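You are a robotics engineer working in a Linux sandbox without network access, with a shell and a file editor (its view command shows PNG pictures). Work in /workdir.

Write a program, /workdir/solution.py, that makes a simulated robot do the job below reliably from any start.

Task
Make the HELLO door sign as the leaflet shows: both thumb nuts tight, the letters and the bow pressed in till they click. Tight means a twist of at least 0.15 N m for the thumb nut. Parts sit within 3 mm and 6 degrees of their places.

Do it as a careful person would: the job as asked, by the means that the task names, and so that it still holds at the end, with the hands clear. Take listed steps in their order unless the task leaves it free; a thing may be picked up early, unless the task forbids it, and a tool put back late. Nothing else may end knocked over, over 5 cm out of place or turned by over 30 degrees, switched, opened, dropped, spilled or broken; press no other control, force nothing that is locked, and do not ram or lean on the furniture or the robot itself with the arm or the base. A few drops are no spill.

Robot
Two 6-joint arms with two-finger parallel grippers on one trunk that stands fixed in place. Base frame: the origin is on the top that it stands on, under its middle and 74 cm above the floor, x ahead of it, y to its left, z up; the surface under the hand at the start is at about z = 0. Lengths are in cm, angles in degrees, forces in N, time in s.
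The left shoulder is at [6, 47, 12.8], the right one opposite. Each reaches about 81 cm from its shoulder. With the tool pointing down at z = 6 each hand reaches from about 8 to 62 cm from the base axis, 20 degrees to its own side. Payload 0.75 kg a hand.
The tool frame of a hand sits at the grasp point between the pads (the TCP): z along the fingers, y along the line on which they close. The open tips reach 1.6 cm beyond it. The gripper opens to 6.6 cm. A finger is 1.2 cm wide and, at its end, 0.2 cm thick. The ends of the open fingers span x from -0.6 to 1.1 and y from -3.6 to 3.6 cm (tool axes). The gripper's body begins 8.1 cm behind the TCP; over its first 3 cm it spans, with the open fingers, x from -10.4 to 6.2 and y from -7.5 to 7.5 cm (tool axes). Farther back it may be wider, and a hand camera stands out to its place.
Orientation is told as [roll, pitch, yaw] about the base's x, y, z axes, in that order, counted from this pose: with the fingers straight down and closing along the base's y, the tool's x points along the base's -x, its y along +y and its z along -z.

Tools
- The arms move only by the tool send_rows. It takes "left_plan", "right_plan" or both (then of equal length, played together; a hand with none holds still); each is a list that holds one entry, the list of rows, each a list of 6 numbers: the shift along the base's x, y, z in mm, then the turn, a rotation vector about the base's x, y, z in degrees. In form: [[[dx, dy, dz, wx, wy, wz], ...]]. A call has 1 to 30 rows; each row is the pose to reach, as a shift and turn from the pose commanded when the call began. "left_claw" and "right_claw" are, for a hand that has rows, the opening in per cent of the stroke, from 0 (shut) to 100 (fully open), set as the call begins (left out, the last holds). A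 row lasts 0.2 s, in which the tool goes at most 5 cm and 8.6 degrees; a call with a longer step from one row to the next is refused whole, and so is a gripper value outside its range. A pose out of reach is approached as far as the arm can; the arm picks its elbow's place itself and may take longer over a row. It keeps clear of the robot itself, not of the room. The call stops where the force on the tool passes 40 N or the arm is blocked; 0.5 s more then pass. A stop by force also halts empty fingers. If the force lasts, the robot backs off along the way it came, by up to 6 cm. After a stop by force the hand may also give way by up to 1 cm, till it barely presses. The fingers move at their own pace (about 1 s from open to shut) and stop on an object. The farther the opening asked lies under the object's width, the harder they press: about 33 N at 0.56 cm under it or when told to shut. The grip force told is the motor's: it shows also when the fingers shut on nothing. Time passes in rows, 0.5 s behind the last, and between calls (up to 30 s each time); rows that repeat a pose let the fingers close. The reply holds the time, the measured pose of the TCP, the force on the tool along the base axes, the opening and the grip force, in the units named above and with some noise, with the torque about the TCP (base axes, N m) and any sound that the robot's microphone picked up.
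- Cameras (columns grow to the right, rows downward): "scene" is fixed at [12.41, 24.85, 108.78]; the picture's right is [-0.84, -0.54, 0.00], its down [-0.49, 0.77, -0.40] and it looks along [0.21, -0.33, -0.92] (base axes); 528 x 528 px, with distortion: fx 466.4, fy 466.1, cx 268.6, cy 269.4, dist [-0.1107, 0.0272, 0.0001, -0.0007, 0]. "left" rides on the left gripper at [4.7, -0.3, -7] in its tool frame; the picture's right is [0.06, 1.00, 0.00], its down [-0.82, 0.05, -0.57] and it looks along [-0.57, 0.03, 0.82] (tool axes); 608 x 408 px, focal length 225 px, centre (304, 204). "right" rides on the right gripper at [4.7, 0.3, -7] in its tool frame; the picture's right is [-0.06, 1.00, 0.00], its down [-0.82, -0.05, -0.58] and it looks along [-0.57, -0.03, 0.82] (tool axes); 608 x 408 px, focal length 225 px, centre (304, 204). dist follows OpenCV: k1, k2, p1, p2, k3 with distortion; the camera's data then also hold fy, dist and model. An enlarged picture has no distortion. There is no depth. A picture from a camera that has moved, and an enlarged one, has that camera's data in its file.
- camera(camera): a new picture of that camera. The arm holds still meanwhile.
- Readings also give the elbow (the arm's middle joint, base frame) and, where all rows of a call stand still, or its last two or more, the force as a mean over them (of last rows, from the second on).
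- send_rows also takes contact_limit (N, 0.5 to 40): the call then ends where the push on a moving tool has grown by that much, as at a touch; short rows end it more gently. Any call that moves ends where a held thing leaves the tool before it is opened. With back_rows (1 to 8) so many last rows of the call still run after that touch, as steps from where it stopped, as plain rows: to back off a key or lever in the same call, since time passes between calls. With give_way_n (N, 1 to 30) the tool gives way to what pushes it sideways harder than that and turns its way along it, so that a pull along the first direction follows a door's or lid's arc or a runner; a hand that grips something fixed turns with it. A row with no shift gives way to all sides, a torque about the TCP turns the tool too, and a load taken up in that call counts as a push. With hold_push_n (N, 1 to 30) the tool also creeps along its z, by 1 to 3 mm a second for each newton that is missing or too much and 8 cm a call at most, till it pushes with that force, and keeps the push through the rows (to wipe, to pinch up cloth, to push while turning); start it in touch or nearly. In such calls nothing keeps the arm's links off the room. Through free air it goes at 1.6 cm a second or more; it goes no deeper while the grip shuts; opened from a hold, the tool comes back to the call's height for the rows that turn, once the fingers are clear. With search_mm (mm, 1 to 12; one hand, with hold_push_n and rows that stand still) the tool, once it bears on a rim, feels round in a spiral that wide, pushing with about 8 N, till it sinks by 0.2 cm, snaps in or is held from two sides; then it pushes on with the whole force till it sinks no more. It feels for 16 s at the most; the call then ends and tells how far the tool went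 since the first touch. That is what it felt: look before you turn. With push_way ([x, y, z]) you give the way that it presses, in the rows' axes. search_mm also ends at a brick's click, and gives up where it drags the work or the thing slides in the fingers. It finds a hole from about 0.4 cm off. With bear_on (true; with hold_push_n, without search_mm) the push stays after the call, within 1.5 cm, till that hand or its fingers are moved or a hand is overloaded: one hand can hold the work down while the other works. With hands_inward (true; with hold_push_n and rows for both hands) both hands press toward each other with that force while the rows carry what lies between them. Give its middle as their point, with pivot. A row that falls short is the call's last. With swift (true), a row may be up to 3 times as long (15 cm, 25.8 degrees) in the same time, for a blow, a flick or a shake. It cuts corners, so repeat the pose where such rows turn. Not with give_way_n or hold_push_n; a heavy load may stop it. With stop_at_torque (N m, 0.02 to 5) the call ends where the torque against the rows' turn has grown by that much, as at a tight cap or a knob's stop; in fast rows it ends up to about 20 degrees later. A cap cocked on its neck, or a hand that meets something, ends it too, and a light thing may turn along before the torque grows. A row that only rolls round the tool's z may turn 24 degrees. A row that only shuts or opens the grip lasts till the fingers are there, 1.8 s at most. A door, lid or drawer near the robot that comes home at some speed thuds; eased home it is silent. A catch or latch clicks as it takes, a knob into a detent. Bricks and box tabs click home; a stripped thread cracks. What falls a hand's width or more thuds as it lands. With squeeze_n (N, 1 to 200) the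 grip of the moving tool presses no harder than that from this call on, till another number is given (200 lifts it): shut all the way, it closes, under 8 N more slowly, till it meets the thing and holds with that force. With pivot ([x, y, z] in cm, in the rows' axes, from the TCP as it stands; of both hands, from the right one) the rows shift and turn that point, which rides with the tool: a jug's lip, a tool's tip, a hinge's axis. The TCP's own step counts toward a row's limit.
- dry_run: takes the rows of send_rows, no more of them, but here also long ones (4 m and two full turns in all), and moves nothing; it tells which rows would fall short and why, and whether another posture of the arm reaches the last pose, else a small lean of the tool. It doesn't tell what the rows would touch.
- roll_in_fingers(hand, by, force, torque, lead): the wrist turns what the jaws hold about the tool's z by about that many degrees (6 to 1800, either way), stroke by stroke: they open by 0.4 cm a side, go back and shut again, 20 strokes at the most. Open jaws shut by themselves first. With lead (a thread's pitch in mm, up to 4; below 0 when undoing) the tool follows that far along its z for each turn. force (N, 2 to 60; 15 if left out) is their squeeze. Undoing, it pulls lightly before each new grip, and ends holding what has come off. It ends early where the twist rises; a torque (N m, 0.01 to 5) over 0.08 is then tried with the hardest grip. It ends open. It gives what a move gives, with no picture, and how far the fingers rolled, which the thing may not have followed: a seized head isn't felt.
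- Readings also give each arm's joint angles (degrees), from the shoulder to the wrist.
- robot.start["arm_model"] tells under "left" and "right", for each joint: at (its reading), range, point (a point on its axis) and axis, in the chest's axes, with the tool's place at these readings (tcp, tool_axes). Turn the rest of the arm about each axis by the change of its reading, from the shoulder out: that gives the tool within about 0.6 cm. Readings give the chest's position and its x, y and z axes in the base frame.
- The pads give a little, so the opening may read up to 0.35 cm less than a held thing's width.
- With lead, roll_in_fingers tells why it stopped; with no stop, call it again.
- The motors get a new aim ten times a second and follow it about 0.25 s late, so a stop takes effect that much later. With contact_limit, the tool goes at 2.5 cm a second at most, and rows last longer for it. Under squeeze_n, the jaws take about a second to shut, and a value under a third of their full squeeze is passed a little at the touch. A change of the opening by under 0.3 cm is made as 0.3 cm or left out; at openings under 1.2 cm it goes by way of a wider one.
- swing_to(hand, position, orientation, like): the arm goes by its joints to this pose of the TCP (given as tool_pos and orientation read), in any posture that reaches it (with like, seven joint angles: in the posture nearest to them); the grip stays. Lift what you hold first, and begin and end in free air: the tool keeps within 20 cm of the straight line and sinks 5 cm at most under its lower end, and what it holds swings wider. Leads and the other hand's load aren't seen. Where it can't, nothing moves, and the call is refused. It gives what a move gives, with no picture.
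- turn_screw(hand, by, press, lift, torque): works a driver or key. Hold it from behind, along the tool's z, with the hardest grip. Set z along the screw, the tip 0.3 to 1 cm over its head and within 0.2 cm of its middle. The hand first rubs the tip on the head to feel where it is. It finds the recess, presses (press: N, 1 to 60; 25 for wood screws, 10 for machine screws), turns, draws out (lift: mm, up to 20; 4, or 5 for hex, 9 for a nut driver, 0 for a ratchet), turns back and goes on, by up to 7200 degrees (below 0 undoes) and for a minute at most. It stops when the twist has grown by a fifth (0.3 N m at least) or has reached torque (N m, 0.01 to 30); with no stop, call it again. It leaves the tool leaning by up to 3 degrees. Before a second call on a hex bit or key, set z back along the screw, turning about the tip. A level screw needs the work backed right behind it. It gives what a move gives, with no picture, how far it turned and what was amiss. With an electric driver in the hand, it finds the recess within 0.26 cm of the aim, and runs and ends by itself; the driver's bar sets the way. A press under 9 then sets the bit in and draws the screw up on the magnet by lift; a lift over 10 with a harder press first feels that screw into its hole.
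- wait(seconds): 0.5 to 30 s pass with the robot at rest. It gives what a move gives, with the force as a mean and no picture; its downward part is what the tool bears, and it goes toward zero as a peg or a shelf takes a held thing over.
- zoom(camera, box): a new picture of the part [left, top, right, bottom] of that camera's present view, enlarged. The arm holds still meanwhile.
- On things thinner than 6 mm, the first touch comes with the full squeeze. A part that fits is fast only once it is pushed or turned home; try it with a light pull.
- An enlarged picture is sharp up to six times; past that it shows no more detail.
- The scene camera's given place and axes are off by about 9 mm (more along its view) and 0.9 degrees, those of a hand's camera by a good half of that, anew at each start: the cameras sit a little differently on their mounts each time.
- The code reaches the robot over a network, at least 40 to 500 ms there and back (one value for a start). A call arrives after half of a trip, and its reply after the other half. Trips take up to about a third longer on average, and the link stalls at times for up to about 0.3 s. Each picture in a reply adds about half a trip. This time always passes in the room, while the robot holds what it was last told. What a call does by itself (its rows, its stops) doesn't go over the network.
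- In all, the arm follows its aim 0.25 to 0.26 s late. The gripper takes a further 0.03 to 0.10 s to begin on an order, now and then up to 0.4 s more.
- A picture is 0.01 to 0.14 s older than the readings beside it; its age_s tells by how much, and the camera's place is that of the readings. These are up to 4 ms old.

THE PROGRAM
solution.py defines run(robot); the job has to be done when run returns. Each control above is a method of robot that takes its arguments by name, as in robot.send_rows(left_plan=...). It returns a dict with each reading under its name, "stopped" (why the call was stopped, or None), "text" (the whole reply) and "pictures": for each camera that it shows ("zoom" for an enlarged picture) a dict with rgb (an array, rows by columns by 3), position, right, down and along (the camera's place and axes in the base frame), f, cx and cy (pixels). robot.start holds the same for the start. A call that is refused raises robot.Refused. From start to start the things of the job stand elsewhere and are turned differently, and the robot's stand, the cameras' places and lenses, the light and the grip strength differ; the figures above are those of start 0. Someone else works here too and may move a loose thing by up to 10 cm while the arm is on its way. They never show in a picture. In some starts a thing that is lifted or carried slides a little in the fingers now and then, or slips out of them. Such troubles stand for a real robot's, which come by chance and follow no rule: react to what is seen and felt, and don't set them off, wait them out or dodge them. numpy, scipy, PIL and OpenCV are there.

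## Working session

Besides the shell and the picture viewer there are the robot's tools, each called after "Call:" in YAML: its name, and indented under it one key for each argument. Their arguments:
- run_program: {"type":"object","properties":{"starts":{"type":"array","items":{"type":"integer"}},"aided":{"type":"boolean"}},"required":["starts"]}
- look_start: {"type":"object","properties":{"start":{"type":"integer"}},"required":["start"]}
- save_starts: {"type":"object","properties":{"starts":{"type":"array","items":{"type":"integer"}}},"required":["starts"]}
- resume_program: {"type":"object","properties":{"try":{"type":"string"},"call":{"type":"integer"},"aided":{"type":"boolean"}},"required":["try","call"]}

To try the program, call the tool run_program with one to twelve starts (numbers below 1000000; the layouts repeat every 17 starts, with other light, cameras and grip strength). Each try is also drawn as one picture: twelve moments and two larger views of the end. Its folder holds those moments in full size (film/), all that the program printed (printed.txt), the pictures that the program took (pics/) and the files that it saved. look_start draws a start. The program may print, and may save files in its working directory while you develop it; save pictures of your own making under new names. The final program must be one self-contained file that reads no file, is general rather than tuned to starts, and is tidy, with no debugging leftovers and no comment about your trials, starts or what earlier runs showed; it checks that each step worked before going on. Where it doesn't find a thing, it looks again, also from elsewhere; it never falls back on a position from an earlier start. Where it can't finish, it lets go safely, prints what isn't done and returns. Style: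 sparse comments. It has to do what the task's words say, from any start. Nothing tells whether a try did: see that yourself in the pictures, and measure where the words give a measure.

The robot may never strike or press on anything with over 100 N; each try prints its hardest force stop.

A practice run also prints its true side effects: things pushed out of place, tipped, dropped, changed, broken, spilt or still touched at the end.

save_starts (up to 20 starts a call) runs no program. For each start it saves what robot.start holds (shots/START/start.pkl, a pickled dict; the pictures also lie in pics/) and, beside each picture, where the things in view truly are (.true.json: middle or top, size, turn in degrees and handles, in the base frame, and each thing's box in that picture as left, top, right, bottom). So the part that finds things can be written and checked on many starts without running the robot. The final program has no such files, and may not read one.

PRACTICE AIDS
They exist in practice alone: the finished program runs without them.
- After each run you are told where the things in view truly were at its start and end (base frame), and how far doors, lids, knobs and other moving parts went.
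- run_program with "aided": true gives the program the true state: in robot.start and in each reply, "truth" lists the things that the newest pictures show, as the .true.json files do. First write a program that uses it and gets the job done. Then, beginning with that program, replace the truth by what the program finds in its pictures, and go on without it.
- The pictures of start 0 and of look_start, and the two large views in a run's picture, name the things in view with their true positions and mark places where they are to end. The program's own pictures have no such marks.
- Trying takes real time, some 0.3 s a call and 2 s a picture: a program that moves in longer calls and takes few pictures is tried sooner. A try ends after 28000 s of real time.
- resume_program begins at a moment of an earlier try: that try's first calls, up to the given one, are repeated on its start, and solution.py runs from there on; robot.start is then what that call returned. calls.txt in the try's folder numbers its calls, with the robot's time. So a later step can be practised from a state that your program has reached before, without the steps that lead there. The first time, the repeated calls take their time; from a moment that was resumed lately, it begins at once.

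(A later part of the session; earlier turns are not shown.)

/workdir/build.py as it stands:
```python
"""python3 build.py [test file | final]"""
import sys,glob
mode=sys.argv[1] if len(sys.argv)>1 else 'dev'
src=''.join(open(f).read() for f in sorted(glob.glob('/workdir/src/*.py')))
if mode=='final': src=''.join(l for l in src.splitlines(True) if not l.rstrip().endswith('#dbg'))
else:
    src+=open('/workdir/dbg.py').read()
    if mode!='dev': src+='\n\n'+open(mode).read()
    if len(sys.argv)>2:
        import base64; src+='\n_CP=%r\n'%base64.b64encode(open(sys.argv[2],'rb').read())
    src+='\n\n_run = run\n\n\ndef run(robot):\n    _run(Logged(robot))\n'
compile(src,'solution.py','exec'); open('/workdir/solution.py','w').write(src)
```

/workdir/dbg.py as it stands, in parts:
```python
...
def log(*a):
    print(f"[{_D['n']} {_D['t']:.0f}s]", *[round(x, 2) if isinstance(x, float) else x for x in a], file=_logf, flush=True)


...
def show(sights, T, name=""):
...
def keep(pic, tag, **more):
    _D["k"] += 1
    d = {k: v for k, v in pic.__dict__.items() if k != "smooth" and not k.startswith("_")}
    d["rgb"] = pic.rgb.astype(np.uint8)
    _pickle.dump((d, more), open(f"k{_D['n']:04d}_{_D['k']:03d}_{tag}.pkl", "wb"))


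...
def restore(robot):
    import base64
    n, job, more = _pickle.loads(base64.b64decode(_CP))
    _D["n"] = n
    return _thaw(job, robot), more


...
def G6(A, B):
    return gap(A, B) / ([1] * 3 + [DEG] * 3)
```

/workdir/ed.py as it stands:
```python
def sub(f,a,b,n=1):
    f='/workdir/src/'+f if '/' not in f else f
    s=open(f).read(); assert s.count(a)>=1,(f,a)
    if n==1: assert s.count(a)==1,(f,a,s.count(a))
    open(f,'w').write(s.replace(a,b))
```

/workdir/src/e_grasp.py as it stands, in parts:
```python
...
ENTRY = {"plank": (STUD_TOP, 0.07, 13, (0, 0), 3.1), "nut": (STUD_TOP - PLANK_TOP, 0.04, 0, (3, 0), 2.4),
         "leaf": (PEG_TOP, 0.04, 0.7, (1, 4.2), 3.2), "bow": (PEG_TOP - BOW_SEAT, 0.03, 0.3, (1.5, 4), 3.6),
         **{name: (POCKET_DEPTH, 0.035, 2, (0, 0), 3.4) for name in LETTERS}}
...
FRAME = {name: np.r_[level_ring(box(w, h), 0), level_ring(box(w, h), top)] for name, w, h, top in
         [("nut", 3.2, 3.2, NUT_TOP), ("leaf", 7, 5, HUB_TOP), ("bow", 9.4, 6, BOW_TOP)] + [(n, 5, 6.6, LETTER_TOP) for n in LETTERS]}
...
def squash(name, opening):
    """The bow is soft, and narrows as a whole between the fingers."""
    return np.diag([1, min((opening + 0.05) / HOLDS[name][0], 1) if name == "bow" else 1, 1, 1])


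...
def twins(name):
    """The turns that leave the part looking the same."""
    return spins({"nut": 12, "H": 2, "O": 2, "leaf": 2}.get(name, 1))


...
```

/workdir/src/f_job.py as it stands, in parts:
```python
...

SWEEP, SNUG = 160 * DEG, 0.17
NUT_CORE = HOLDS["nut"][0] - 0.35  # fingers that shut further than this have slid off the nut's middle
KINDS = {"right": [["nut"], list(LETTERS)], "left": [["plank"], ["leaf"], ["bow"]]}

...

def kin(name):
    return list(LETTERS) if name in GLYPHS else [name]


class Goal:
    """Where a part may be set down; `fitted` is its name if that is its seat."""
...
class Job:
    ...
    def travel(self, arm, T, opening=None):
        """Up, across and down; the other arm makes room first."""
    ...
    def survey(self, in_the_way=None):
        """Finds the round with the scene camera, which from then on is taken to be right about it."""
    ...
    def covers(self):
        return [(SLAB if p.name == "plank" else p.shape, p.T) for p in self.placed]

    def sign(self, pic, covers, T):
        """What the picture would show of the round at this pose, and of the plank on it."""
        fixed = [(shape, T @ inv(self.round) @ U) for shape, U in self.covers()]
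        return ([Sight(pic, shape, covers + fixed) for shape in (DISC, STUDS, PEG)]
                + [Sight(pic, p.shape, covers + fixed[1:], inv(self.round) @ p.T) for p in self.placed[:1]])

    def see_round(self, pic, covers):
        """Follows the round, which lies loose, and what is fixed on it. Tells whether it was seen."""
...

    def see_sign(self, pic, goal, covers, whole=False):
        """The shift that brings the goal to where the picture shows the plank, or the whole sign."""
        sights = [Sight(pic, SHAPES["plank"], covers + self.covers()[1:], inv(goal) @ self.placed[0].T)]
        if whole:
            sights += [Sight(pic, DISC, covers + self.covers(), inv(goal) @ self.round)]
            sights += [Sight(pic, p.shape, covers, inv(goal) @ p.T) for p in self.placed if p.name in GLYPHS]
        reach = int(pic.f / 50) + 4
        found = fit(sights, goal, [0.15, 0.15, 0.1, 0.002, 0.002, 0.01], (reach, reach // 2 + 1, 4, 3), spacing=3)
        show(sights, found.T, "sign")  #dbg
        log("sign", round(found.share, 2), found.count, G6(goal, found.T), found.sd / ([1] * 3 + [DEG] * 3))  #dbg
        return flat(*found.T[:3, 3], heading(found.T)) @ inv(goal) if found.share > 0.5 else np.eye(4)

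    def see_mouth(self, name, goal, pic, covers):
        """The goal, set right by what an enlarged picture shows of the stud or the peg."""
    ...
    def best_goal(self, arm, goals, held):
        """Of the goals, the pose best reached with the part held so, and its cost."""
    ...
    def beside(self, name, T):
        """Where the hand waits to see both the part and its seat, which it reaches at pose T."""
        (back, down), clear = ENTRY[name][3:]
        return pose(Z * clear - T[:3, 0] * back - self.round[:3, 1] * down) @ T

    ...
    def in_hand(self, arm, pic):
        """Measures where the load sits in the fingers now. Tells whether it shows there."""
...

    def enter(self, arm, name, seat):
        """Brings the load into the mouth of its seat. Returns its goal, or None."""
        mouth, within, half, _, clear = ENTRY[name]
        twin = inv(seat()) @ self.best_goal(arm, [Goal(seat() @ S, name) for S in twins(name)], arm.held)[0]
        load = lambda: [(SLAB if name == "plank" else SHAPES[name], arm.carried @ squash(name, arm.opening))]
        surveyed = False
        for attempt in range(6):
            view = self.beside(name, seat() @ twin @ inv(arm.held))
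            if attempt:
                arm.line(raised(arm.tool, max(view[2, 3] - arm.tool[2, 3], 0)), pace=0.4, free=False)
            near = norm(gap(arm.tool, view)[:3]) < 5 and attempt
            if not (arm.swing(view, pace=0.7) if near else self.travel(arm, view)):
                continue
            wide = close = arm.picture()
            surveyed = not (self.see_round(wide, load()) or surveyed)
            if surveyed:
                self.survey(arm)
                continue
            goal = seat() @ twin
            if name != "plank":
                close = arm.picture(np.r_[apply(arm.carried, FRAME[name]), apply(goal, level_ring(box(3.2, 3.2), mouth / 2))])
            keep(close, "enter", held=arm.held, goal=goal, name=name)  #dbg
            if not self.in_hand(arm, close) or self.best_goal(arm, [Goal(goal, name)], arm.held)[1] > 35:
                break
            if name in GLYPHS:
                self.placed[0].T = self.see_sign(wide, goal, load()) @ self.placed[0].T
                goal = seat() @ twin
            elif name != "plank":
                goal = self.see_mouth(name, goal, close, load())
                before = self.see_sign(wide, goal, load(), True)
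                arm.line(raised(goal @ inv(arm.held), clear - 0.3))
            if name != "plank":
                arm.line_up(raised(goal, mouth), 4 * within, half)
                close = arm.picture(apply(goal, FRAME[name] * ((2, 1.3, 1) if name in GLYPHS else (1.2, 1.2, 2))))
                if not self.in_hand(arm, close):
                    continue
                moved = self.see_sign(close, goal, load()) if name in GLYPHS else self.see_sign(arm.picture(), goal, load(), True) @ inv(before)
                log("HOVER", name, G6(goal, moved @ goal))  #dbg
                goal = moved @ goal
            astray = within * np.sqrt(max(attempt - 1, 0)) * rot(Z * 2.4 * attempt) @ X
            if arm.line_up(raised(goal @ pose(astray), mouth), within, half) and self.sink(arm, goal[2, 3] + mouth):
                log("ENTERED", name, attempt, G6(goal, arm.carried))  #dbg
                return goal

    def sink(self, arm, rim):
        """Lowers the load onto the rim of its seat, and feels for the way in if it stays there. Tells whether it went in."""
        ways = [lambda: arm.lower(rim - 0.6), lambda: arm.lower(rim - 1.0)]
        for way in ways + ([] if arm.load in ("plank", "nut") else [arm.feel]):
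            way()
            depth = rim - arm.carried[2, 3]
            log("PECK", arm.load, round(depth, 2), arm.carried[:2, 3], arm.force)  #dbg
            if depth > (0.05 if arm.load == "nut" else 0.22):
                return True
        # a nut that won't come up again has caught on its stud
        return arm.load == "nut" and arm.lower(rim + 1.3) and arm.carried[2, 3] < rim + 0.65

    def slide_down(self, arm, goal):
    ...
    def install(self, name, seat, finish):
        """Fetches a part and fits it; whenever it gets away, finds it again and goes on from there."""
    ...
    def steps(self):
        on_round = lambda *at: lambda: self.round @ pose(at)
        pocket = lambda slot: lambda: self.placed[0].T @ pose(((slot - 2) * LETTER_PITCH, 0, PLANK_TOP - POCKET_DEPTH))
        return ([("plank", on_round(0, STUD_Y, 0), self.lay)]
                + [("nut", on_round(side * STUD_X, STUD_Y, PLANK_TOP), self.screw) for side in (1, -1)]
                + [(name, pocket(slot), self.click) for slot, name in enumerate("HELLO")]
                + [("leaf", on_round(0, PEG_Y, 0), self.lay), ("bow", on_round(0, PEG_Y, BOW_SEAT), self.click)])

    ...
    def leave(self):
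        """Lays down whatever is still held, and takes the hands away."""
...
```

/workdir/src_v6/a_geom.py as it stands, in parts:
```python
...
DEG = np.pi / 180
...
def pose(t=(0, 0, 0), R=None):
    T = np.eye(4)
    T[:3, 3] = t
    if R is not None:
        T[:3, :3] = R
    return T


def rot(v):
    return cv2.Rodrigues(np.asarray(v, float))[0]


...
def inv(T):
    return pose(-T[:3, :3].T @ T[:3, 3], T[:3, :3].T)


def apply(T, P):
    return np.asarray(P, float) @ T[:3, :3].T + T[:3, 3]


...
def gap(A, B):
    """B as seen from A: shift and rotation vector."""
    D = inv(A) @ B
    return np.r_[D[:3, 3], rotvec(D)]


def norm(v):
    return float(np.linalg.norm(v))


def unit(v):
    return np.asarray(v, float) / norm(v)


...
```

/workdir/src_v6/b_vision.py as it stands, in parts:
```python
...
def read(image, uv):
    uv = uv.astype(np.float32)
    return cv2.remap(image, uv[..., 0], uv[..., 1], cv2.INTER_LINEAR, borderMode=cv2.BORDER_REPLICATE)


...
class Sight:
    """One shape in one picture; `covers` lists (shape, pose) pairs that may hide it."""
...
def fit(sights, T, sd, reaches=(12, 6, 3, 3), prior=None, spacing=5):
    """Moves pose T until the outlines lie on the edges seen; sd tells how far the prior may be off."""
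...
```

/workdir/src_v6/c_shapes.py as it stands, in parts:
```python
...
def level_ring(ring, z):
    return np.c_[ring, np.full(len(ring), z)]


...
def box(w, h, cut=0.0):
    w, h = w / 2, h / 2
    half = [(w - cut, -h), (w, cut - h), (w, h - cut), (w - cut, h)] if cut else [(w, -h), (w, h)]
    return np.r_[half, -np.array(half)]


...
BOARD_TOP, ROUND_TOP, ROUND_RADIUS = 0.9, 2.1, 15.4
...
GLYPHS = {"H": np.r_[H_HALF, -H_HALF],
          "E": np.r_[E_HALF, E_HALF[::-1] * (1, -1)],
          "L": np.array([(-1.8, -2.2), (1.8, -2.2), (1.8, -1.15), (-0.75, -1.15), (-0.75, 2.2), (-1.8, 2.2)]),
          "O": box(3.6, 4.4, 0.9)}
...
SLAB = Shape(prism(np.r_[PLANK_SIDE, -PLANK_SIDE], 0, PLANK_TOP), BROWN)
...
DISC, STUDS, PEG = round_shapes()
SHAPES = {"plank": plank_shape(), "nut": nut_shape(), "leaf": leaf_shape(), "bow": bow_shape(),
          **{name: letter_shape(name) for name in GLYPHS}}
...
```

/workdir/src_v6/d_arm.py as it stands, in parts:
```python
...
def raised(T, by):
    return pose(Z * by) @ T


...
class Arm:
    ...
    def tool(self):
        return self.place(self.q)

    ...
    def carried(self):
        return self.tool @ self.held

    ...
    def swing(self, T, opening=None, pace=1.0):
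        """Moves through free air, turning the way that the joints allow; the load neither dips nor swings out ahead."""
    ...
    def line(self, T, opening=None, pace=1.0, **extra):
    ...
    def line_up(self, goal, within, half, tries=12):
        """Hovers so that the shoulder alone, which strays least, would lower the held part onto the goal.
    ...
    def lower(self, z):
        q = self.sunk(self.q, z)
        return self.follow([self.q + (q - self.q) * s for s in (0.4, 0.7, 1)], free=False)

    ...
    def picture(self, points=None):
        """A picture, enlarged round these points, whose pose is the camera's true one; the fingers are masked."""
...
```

```bash
cd /workdir && python3 - <<'EOF'
from ed import sub
f='src/f_job.py'
sub(f,'''    def sink(self, arm, rim):
        """Lowers the load onto the rim of its seat, and feels for the way in if it stays there. Tells whether it went in."""
        ways = [lambda: arm.lower(rim - 0.6), lambda: arm.lower(rim - 1.0)]
''','''    def sink(self, arm, goal):
        """Lowers the load onto the rim of its seat, and feels for the way in if it stays there. Tells whether it went in."""
        rim = goal[2, 3] + ENTRY[arm.load][0]
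        ways = [lambda: arm.lower(rim - 0.6), lambda: arm.lower(rim - 1.0)]
''')
sub(f,'''            if depth > (0.05 if arm.load == "nut" else 0.22):
                return True
        # a nut that won't come up again has caught on its stud
        return arm.load == "nut" and arm.lower(rim + 1.3) and arm.carried[2, 3] < rim + 0.65
''','''            if depth > (NUT_SINK if arm.load == "nut" else 0.22):
                return True
        return arm.load == "nut" and self.caught(arm, goal)

    def caught(self, arm, goal):
        """Whether the nut has taken hold of its stud; lifted a little, it then takes that side of the sign along."""
        low = arm.carried[2, 3]
        arm.lower(low + 1.1)
        pic, lift = arm.picture(), arm.carried[2, 3] - low
        inward = (self.round - goal)[:3, 3] * (1, 1, 0)
        lifted = pose(goal[:3, 3] + Z * lift, rot(np.cross(Z, unit(inward)) * lift / (norm(inward) + ROUND_RADIUS)) @ goal[:3, :3])
        sights = self.round_goal(pic, goal, [(SHAPES["nut"], arm.carried)], True)
        found = max((fit(sights, T, [0.3, 0.3, 0.3, 0.02, 0.02, 0.02], (12, 8, 4, 3)) for T in (goal, lifted)), key=lambda f: f.share)
        log("CAUGHT?", round(lift, 2), round(found.share, 2), G6(goal, found.T), arm.force)  #dbg
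        show(sights, found.T, "caught")  #dbg
        if lift > 0.4 and found.share > 0.6 and found.T[2, 3] - goal[2, 3] < 0.25 * lift:
            return False
        arm.lower(low - 0.3)
        return True
''')
sub(f,"and self.sink(arm, goal[2, 3] + mouth):","and self.sink(arm, goal):")
sub(f,'''    def see_sign(self, pic, goal, covers, whole=False):
        """The shift that brings the goal to where the picture shows the plank, or the whole sign."""
        sights = [Sight(pic, SHAPES["plank"], covers + self.covers()[1:], inv(goal) @ self.placed[0].T)]
        if whole:
            sights += [Sight(pic, DISC, covers + self.covers(), inv(goal) @ self.round)]
            sights += [Sight(pic, p.shape, covers, inv(goal) @ p.T) for p in self.placed if p.name in GLYPHS]
        reach''','''    def round_goal(self, pic, goal, covers, whole):
        """What the picture would show of the plank, or of the whole sign, in the goal's frame."""
        sights = [Sight(pic, SHAPES["plank"], covers + self.covers()[1:], inv(goal) @ self.placed[0].T)]
        if whole:
            sights += [Sight(pic, DISC, covers + self.covers(), inv(goal) @ self.round)]
            sights += [Sight(pic, p.shape, covers, inv(goal) @ p.T) for p in self.placed if p.name in GLYPHS]
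        return sights

    def see_sign(self, pic, goal, covers, whole=False):
        """The shift that brings the goal to where the picture shows the plank, or the whole sign."""
        sights = self.round_goal(pic, goal, covers, whole)
        reach''')
sub(f,"SWEEP, SNUG = 160 * DEG, 0.17\n","SWEEP, SNUG = 160 * DEG, 0.17\nNUT_SINK = 0.12\n")
s=open(f).read().replace("round_goal","landmarks"); open(f,'w').write(s)
EOF
cat > x18.py <<'EOF'
NUT_SINK = 9
def run(robot):
    job, more = restore(robot)
    sink, n = job.sink, [0]
    def off(arm, goal):
        n[0] += 1
        if n[0] % 3:
            arm.line_up(raised(pose(rot(Z * n[0] * 2) @ X * (0.3 if n[0] % 3 == 1 else 0.14)) @ goal, ENTRY["nut"][0]), 0.04, 0)
        return sink(arm, goal)
    job.sink = off
    try:
        for name, seat, finish in job.steps()[len(job.placed):len(job.placed) + 2]:
            job.install(name, seat, finish)
        print("done")
    except (Trouble, robot.Refused) as trouble:
        print(f"Stopped: {trouble}.")
    job.leave()
EOF
python3 build.py x18.py runs/041_start70/cp_step1.pkl; sed -n 58,64p runs/041_start70/calls.txt
```

```text
58 111.1 s send_rows
59 112.7 s send_rows
60 114.5 s send_rows
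61 114.6 s camera
62 116.3 s send_rows
63 120.6 s send_rows
64 120.7 s zoom
```

Call:
resume_program:
  try: "041_start70"
  call: 61

```text
start 70: the program crashed; ended at 135 s after 12 calls; force stops 0; side effects: ds nut is still touched; picture: runs/042_start70/film.png
truly, at the start (base frame, cm): sign plank middle [50.5, 20.5, 1.5], turned -90.0 degrees; leaf spray middle [39.5, 21.0, 1.7], turned -86.0 degrees; thumb nut middle [36.0, -34.4, 2.0], turned -151.0 degrees; thumb nut middle [32.8, -42.9, 2.0], turned 10.0 degrees; h-shaped letter middle [28.2, -49.3, 1.8], turned -95.0 degrees; e-shaped letter middle [37.3, -27.8, 1.8], turned 96.0 degrees; l-shaped letter middle [50.7, -51.9, 1.8], turned -113.0 degrees; l-shaped letter middle [18.1, -42.1, 0.9], turned -168.0 degrees; o-shaped letter middle [42.0, -41.6, 1.8], turned 52.0 degrees; yellow bow middle [24.7, 22.6, 2.2], turned 178.0 degrees; door round middle [38.4, -9.0, 2.5], turned -90.0 degrees; sign board middle [38.0, -9.0, 1.4], turned -90.0 degrees
truly, at the end (base frame, cm): sign plank middle [35.4, -9.1, 2.7], turned -90.0 degrees; leaf spray middle [39.5, 21.0, 1.7], turned -86.0 degrees; thumb nut middle [36.1, -34.4, 5.5], turned -151.0 degrees; thumb nut middle [32.8, -42.9, 2.0], turned 10.0 degrees; h-shaped letter middle [28.2, -49.3, 1.8], turned -95.0 degrees; e-shaped letter middle [37.3, -27.8, 1.8], turned 96.0 degrees; l-shaped letter middle [50.7, -51.9, 1.8], turned -113.0 degrees; l-shaped letter middle [18.1, -42.1, 0.9], turned -168.0 degrees; yellow bow middle [24.7, 22.6, 2.2], turned 178.0 degrees; door round middle [38.4, -9.0, 2.5], turned -90.0 degrees; sign board middle [38.0, -9.0, 1.4], turned -90.0 degrees; door sign leaflet middle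 [67.5, -17.5, 13.3], turned -88.0 degrees
Traceback (most recent call last):
  File "solution.py", line 2096, in run
    _run(Logged(robot))
    ~~~~^^^^^^^^^^^^^^^
  File "solution.py", line 2083, in run
    job.install(name, seat, finish)
    ~~~~~~~~~~~^^^^^^^^^^^^^^^^^^^^
  File "solution.py", line 1892, in install
    checkpoint(self, f"held{len(self.placed)}")  #dbg
    ~~~~~~~~~~^^^^^^^^^^^^^^^^^^^^^^^^^^^^^^^^^
  File "solution.py", line 2052, in checkpoint
    _pickle.dump((_D["n"], _freeze(job), more), open(f"cp_{tag}.pkl", "wb"))
    ~~~~~~~~~~~~^^^^^^^^^^^^^^^^^^^^^^^^^^^^^^^^^^^^^^^^^^^^^^^^^^^^^^^^^^^^
AttributeError: Can't get local object 'run.<locals>.off'
```

```bash
cd /workdir && python3 - <<'EOF'
from ed import sub
sub('x18.py','sink, n = job.sink, [0]','sink, n = Job.sink, [0]')
sub('x18.py','def off(arm, goal):','def off(self, arm, goal):')
sub('x18.py','return sink(arm, goal)','return sink(self, arm, goal)')
sub('x18.py','job.sink = off','Job.sink = off')
EOF
python3 build.py x18.py runs/041_start70/cp_step1.pkl
```

```text
Traceback (most recent call last):
  File "<stdin>", line 2, in <module>
  File "/workdir/ed.py", line 3, in sub
    s=open(f).read(); assert s.count(a)>=1,(f,a)
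      ~~~~^^^
FileNotFoundError: [Errno 2] No such file or directory: '/workdir/src/x18.py'
```

Call:
resume_program:
  try: "041_start70"
  call: 61

```text
start 70: the program crashed; ended at 136 s after 13 calls; force stops 0; side effects: ds nut is still touched; picture: runs/043_start70/film.png
truly, at the start (base frame, cm): sign plank middle [50.5, 20.5, 1.5], turned -90.0 degrees; leaf spray middle [39.5, 21.0, 1.7], turned -86.0 degrees; thumb nut middle [36.0, -34.4, 2.0], turned -151.0 degrees; thumb nut middle [32.8, -42.9, 2.0], turned 10.0 degrees; h-shaped letter middle [28.2, -49.3, 1.8], turned -95.0 degrees; e-shaped letter middle [37.3, -27.8, 1.8], turned 96.0 degrees; l-shaped letter middle [50.7, -51.9, 1.8], turned -113.0 degrees; l-shaped letter middle [18.1, -42.1, 0.9], turned -168.0 degrees; o-shaped letter middle [42.0, -41.6, 1.8], turned 52.0 degrees; yellow bow middle [24.7, 22.6, 2.2], turned 178.0 degrees; door round middle [38.4, -9.0, 2.5], turned -90.0 degrees; sign board middle [38.0, -9.0, 1.4], turned -90.0 degrees
truly, at the end (base frame, cm): sign plank middle [35.4, -9.1, 2.7], turned -90.0 degrees; leaf spray middle [39.5, 21.0, 1.7], turned -86.0 degrees; thumb nut middle [36.0, -34.5, 5.6], turned -151.0 degrees; thumb nut middle [32.8, -42.9, 2.0], turned 10.0 degrees; h-shaped letter middle [28.2, -49.3, 1.8], turned -95.0 degrees; e-shaped letter middle [37.3, -27.8, 1.8], turned 96.0 degrees; l-shaped letter middle [50.7, -51.9, 1.8], turned -113.0 degrees; l-shaped letter middle [18.1, -42.1, 0.9], turned -168.0 degrees; yellow bow middle [24.7, 22.6, 2.2], turned 178.0 degrees; door round middle [38.4, -9.0, 2.5], turned -90.0 degrees; sign board middle [38.0, -9.0, 1.4], turned -90.0 degrees; door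 sign leaflet middle [67.5, -17.5, 13.3], turned -88.0 degrees
Traceback (most recent call last):
  File "solution.py", line 2096, in run
    _run(Logged(robot))
    ~~~~^^^^^^^^^^^^^^^
  File "solution.py", line 2083, in run
    job.install(name, seat, finish)
    ~~~~~~~~~~~^^^^^^^^^^^^^^^^^^^^
  File "solution.py", line 1892, in install
    checkpoint(self, f"held{len(self.placed)}")  #dbg
    ~~~~~~~~~~^^^^^^^^^^^^^^^^^^^^^^^^^^^^^^^^^
  File "solution.py", line 2052, in checkpoint
    _pickle.dump((_D["n"], _freeze(job), more), open(f"cp_{tag}.pkl", "wb"))
    ~~~~~~~~~~~~^^^^^^^^^^^^^^^^^^^^^^^^^^^^^^^^^^^^^^^^^^^^^^^^^^^^^^^^^^^^
AttributeError: Can't get local object 'run.<locals>.off'
```

```bash
cd /workdir && grep -E "PECK|CAUGHT|ENTERED|SLIP|\] round|staged|stroke True|stopped in" runs/043_start70/log.txt | cut -c1-150
```

```text
(no output)
```

```bash
cd /workdir && sed -i 's/sink, n = job.sink/sink, n = Job.sink/; s/def off(arm, goal)/def off(self, arm, goal)/; s/return sink(arm, goal)/return sink(self, arm, goal)/; s/job.sink = off/Job.sink = off/' x18.py && python3 build.py x18.py runs/041_start70/cp_step1.pkl && grep -n "Job.sink" solution.py
```

```text
2074:    sink, n = Job.sink, [0]
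2080:    Job.sink = off
```

Call:
resume_program:
  try: "041_start70"
  call: 61

```text
start 70: the program ran to its end; ended at 993 s after 541 calls; force stops 0; side effects: none; picture: runs/044_start70/film.png
truly, at the start (base frame, cm): sign plank middle [50.5, 20.5, 1.5], turned -90.0 degrees; leaf spray middle [39.5, 21.0, 1.7], turned -86.0 degrees; thumb nut middle [36.0, -34.4, 2.0], turned -151.0 degrees; thumb nut middle [32.8, -42.9, 2.0], turned 10.0 degrees; h-shaped letter middle [28.2, -49.3, 1.8], turned -95.0 degrees; e-shaped letter middle [37.3, -27.8, 1.8], turned 96.0 degrees; l-shaped letter middle [50.7, -51.9, 1.8], turned -113.0 degrees; l-shaped letter middle [18.1, -42.1, 0.9], turned -168.0 degrees; o-shaped letter middle [42.0, -41.6, 1.8], turned 52.0 degrees; yellow bow middle [24.7, 22.6, 2.2], turned 178.0 degrees; door round middle [38.4, -9.0, 2.5], turned -90.0 degrees; sign board middle [38.0, -9.0, 1.4], turned -90.0 degrees
truly, at the end (base frame, cm): sign plank middle [35.4, -8.7, 2.7], turned -91.0 degrees; leaf spray middle [39.5, 21.0, 1.7], turned -86.0 degrees; thumb nut middle [35.0, -21.9, 4.4], turned 101.0 degrees; thumb nut middle [35.8, 4.3, 4.4], turned 10.0 degrees; h-shaped letter middle [28.2, -49.3, 1.8], turned -95.0 degrees; e-shaped letter middle [37.3, -27.8, 1.8], turned 96.0 degrees; l-shaped letter middle [50.7, -51.9, 1.8], turned -113.0 degrees; l-shaped letter middle [18.1, -42.1, 0.9], turned -168.0 degrees; o-shaped letter middle [42.0, -41.6, 1.8], turned 52.0 degrees; yellow bow middle [24.7, 22.5, 2.2], turned 178.0 degrees
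done
```

```bash
cd /workdir && grep -E "PECK|CAUGHT|ENTERED|SLIP|\] round|staged|stroke True|stopped in" runs/044_start70/log.txt | cut -c1-150
```

```text
[77 143s] round 0.99 264 [-0.03 -0.14  0.05 -0.14 -0.13 -0.04] [0.01 0.02 0.03 0.11 0.15 0.1 ]
[87 155s] PECK nut 0.17 [ 38.11 -21.62] [-3.3 -2.6 -0.5]
[88 156s] PECK nut 0.18 [ 38.12 -21.61] [-5.4 -4.1  2.9]
[90 158s] CAUGHT? 1.15 1.0 [-0.05  0.    0.04 -0.33 -0.47 -0.15] [ 1.7  0.6 -1.5]
[93 162s] round 0.89 255 [ 0.02 -0.02 -0.03 -0.14 -0.01 -0.03] [0.01 0.02 0.03 0.12 0.16 0.1 ]
[107 179s] PECK nut 0.16 [ 38.13 -21.81] [1.3 0.8 5.9]
[108 181s] PECK nut 0.18 [ 38.15 -21.8 ] [-4.4 -3.9  4.6]
[110 182s] CAUGHT? 1.13 0.99 [-0.03  0.09  0.09 -0.36 -0.64 -0.04] [ 1.9  1.  -2.1]
[113 186s] round 0.83 260 [ 0.1   0.02  0.02 -0.18 -0.01  0.05] [0.01 0.02 0.03 0.12 0.16 0.1 ]
[122 196s] PECK nut 0.18 [ 38.18 -21.79] [-3.1 -1.9  2.1]
[123 198s] PECK nut 0.18 [ 38.18 -21.79] [-6.4 -5.1  3.1]
[125 200s] CAUGHT? 1.08 0.99 [-0.06  0.07  0.08 -0.29 -0.69 -0.04] [-2.9 -2.8 -2.6]
[128 203s] round 0.83 270 [ 0.06 -0.01  0.02 -0.11 -0.    0.07] [0.01 0.02 0.03 0.13 0.16 0.1 ]
[139 217s] PECK nut -0.03 [ 38.2  -21.32] [-1.3  0.6  6.2]
[140 218s] PECK nut 0.32 [ 38.18 -21.08] [1.4 0.7 8.9]
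[142 220s] CAUGHT? 1.08 0.98 [-0.1   0.05  0.1  -0.27 -0.78 -0.08] [-0.6 -0.2 -2.7]
[145 224s] round 0.83 273 [ 0.    0.03 -0.01 -0.09  0.01  0.01] [0.01 0.02 0.03 0.11 0.16 0.1 ]
[152 231s] round 0.84 299 [-0.01 -0.   -0.01 -0.12  0.01 -0.01] [0.01 0.02 0.03 0.1  0.15 0.1 ]
[162 246s] staged [-0.   -0.02 -0.01 -0.04  0.08  0.1 ]
[178 270s] round 0.91 281 [-0.12  0.06 -0.05 -0.04 -0.13 -0.34] [0.01 0.03 0.03 0.1  0.14 0.13]
[188 282s] PECK nut 0.15 [ 38.06 -22.  ] [0.5 0.4 3.8]
[189 283s] PECK nut 0.17 [ 38.05 -21.99] [-5.4 -3.6  4. ]
[191 285s] CAUGHT? 0.75 0.88 [ 0.01  0.05  0.89 -0.4  -1.77  0.39] [ 1.   1.3 -5.1]
[192 287s] ENTERED nut 0 [-0.01 -0.18  0.77 -0.6  -0.67 -0.26]
[268 465s]   <send_rows> stopped in row 5 (right hand): the torque grew by the amount asked; the commanded pose is now the measured one
[268 465s] stopped right stopped in row 5 (right hand): the torque grew by the amount asked; the commanded pose is now the measured one []
[275 471s] stroke True True
[295 504s] staged [ 0.02  0.05 -0.04 -0.12  0.08  0.26]
[312 535s] round 0.97 268 [ 0.2  -0.1  -0.07  0.17 -0.03 -0.96] [0.01 0.02 0.03 0.12 0.14 0.1 ]
[321 546s] PECK nut 0.03 [38.51  4.08] [-0.3  1.6  2.6]
[322 548s] PECK nut 0.04 [38.52  4.09] [-7.  10.6 -1.3]
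[324 550s] CAUGHT? 0.88 0.98 [ 0.05  0.07 -0.07 -0.12 -0.19 -0.  ] [-0.9  1.5 -2. ]
[327 553s] round 0.91 276 [-0.08  0.02 -0.02  0.15 -0.02 -0.11] [0.01 0.02 0.03 0.13 0.14 0.1 ]
[334 563s] staged [ 0.06 -0.1  -0.16  0.28 -0.02  0.04]
[350 587s] round 0.98 265 [-0.01 -0.01 -0.01  0.17 -0.    0.01] [0.01 0.02 0.03 0.12 0.14 0.1 ]
[364 605s] PECK nut -0.12 [38.68  4.51] [0.3 0.1 3. ]
[365 606s] PECK nut -0.12 [38.72  4.46] [ 0.7 -0.6  5.7]
[367 608s] CAUGHT? 1.16 0.98 [-0.03  0.01 -0.01 -0.05 -0.38  0.13] [-1.1  1.7 -2.2]
[370 612s] round 0.96 278 [ 0.02 -0.    0.02  0.2  -0.01 -0.03] [0.01 0.02 0.03 0.12 0.14 0.1 ]
[380 623s] PECK nut 0.16 [38.52  4.15] [ 3.3 -5.   3.2]
[381 625s] PECK nut 0.16 [38.52  4.15] [ 2.9 -3.6  8.2]
[383 627s] CAUGHT? 1.06 0.99 [ 0.03  0.06 -0.03 -0.13 -0.22  0.08] [ 2.9 -4.3 -0.1]
[386 631s] round 0.97 273 [-0.07 -0.   -0.    0.18 -0.01 -0.03] [0.01 0.02 0.03 0.12 0.14 0.1 ]
[393 638s] PECK nut 0.04 [38.6   4.24] [-0.2 -1.2  2. ]
[394 640s] PECK nut 0.05 [38.62  4.23] [-4.6  7.3  0.7]
[396 642s] CAUGHT? 1.16 0.99 [ 0.09  0.09 -0.04 -0.06 -0.25 -0.01] [ 3.1 -3.1  0.3]
[399 646s] round 0.95 280 [-0.11  0.04 -0.01  0.18  0.   -0.11] [0.01 0.02 0.03 0.12 0.14 0.1 ]
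[406 657s] staged [ 0.06 -0.03 -0.15  0.1   0.01 -0.12]
[422 682s] round 0.97 261 [ 0.   -0.    0.03  0.22 -0.02 -0.02] [0.01 0.02 0.03 0.12 0.14 0.1 ]
[433 695s] PECK nut -0.13 [38.84  4.7 ] [ 2.6 -2.6  4.6]
[434 697s] PECK nut -0.12 [38.85  4.69] [ 3.1 -2.5  7.6]
[436 698s] CAUGHT? 1.08 0.98 [-0.03  0.02 -0.03 -0.01 -0.43  0.15] [-1.1  0.8 -1.8]
[439 702s] round 0.96 260 [ 0.01 -0.01 -0.02  0.18 -0.02 -0.04] [0.01 0.02 0.03 0.12 0.14 0.1 ]
[454 720s] PECK nut 0.16 [38.57  4.32] [ 0.9 -1.5  2.7]
[455 722s] PECK nut 0.16 [38.57  4.32] [-3.8  6.6  1.1]
[457 724s] CAUGHT? 1.02 0.99 [ 0.03  0.08 -0.04 -0.1  -0.23  0.11] [ 3.6 -3.2 -0.5]
[460 728s] round 0.88 249 [-0.08 -0.02 -0.02  0.12 -0.01  0.04] [0.01 0.02 0.03 0.15 0.14 0.1 ]
[467 735s] PECK nut 0.11 [38.66  4.4 ] [ 2.  -2.8  1.6]
[468 737s] PECK nut 0.11 [38.67  4.4 ] [-4.1  5.8  0.9]
[470 739s] CAUGHT? 1.14 0.97 [ 0.1   0.05 -0.04 -0.09 -0.23 -0.07] [ 4.6 -6.1  2.1]
[473 742s] round 0.96 273 [-0.07  0.02  0.01  0.2  -0.02 -0.18] [0.01 0.02 0.03 0.12 0.14 0.1 ]
[483 754s] PECK nut -0.14 [38.95  4.72] [-2.7  3.   0.2]
[484 756s] PECK nut -0.14 [38.96  4.73] [-1.3  1.8  6. ]
[486 757s] CAUGHT? 0.98 0.98 [-0.01  0.02  0.01  0.14 -0.6   0.2 ] [ 6.  -8.   0.8]
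[489 761s] round 0.98 254 [-0.01  0.03  0.02  0.17  0.01  0.01] [0.01 0.02 0.03 0.12 0.14 0.11]
[498 771s] PECK nut 0.06 [38.55  4.6 ] [-2.   3.4 -1.3]
[499 773s] PECK nut 0.06 [38.55  4.6 ] [-4.3  6.4  0.7]
[501 775s] CAUGHT? 1.07 0.98 [ 0.04  0.24 -0.06 -0.03 -0.36  0.17] [ 7.3 -9.3  0.8]
[504 778s] round 0.96 269 [-0.22 -0.03 -0.01  0.16  0.01  0.06] [0.01 0.02 0.03 0.12 0.14 0.1 ]
[512 787s] PECK nut 0.06 [38.69  4.69] [ 4.4 -6.2  4.4]
[513 789s] PECK nut 0.06 [38.69  4.68] [-4.7  6.5  1.9]
[515 791s] CAUGHT? 0.13 0.96 [ 0.04  0.04  0.07  0.08 -0.28  0.13] [ 6.2 -8.9 -3.5]
[516 793s] ENTERED nut 5 [-0.03 -0.1   0.87 -0.3   0.   -0.18]
[591 978s]   <send_rows> stopped in row 3 (left hand): the torque grew by the amount asked; the commanded pose is now the measured one
[591 978s] stopped left stopped in row 3 (left hand): the torque grew by the amount asked; the commanded pose is now the measured one []
[596 982s] stroke True True
```

```bash
cd /workdir && python3 - <<'EOF'
from ed import sub
f='src/f_job.py'
sub(f,"NUT_SINK = 0.12\n","")
sub(f,"NUT_SINK if","0.05 if")
s=open(f).read()
a=s.index('    def enter(self'); b=s.index('    def sink(self')
s=s[:a]+'''    def enter(self, arm, name, seat):
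        """Brings the load into the mouth of its seat. Returns its goal, or None."""
        mouth, within, half = ENTRY[name][:3]
        twin = inv(seat()) @ self.best_goal(arm, [Goal(seat() @ S, name) for S in twins(name)], arm.held)[0]
        surveyed = False
        for attempt in range(6):
            view = self.beside(name, seat() @ twin @ inv(arm.held))
            if attempt:
                arm.line(raised(arm.tool, max(view[2, 3] - arm.tool[2, 3], 0)), pace=0.4, free=False)
            near = norm(gap(arm.tool, view)[:3]) < 5 and attempt
            if not (arm.swing(view, pace=0.7) if near else self.travel(arm, view)):
                continue
            wide = close = arm.picture()
            surveyed = not (self.see_round(wide, load_cover(arm)) or surveyed)
            if surveyed:
                self.survey(arm)
                continue
            goal = seat() @ twin
            if name != "plank":
                close = arm.picture(np.r_[apply(arm.carried, FRAME[name]), apply(goal, level_ring(box(3.2, 3.2), mouth / 2))])
            keep(close, "enter", held=arm.held, goal=goal, name=name)  #dbg
            if not self.in_hand(arm, close) or self.best_goal(arm, [Goal(goal, name)], arm.held)[1] > 35:
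                break
            if name != "plank":
                goal = self.take_aim(arm, name, goal, wide, close)
            if goal is None:
                continue
            astray = within * np.sqrt(max(attempt - 1, 0)) * rot(Z * 2.4 * attempt) @ X
            if arm.line_up(raised(goal @ pose(astray), mouth), within, half) and self.sink(arm, goal):
                log("ENTERED", name, attempt, G6(goal, arm.carried))  #dbg
                return goal

    def take_aim(self, arm, name, goal, wide, close):
        """Hovers over the seat. Returns the goal as pictures from beside it and from there show it, or None."""
        mouth, within, half, _, clear = ENTRY[name]
        letter = name in GLYPHS
        before = self.see_sign(wide, goal, load_cover(arm), not letter)
        if before is None:
            return None
        if letter:
            self.placed[0].T, goal, before = before @ self.placed[0].T, before @ goal, np.eye(4)
        else:
            goal = self.see_mouth(name, goal, close, load_cover(arm))
            arm.line(raised(goal @ inv(arm.held), clear - 0.3))
        arm.line_up(raised(goal, mouth), 4 * within, half)
        close = arm.picture(apply(goal, FRAME[name] * ((2, 1.3, 1) if letter else (1.2, 1.2, 2))))
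        if not self.in_hand(arm, close):
            return None
        after = self.see_sign(close if letter else arm.picture(), goal, load_cover(arm), not letter)
        after is None or log("HOVER", name, G6(goal, after @ inv(before) @ goal))  #dbg
        return None if after is None else after @ inv(before) @ goal

'''+s[b:]
open(f,'w').write(s)
sub(f,'''    def see_sign(self, pic, goal, covers, whole=False):
        """The shift that brings the goal to where the picture shows the plank, or the whole sign."""''','''    def see_sign(self, pic, goal, covers, whole):
        """The shift that brings the goal to where the picture shows the plank, or the whole sign; None if it doesn't."""''')
sub(f,"@ inv(goal) if found.share > 0.5 else np.eye(4)","@ inv(goal) if found.share > 0.5 else None")
sub(f,'''self.landmarks(pic, goal, [(SHAPES["nut"], arm.carried)], True)''','''self.landmarks(pic, goal, load_cover(arm), True)''')
sub(f,'''def kin(name):''','''def load_cover(arm):
    """The load as a thing that hides others."""
    return [(SLAB if arm.load == "plank" else SHAPES[arm.load], arm.carried @ squash(arm.load, arm.opening))]


def kin(name):''')
EOF
python3 build.py dev && rm -rf src_v7 && cp -r src src_v7 && echo ok
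```

```text
ok
```

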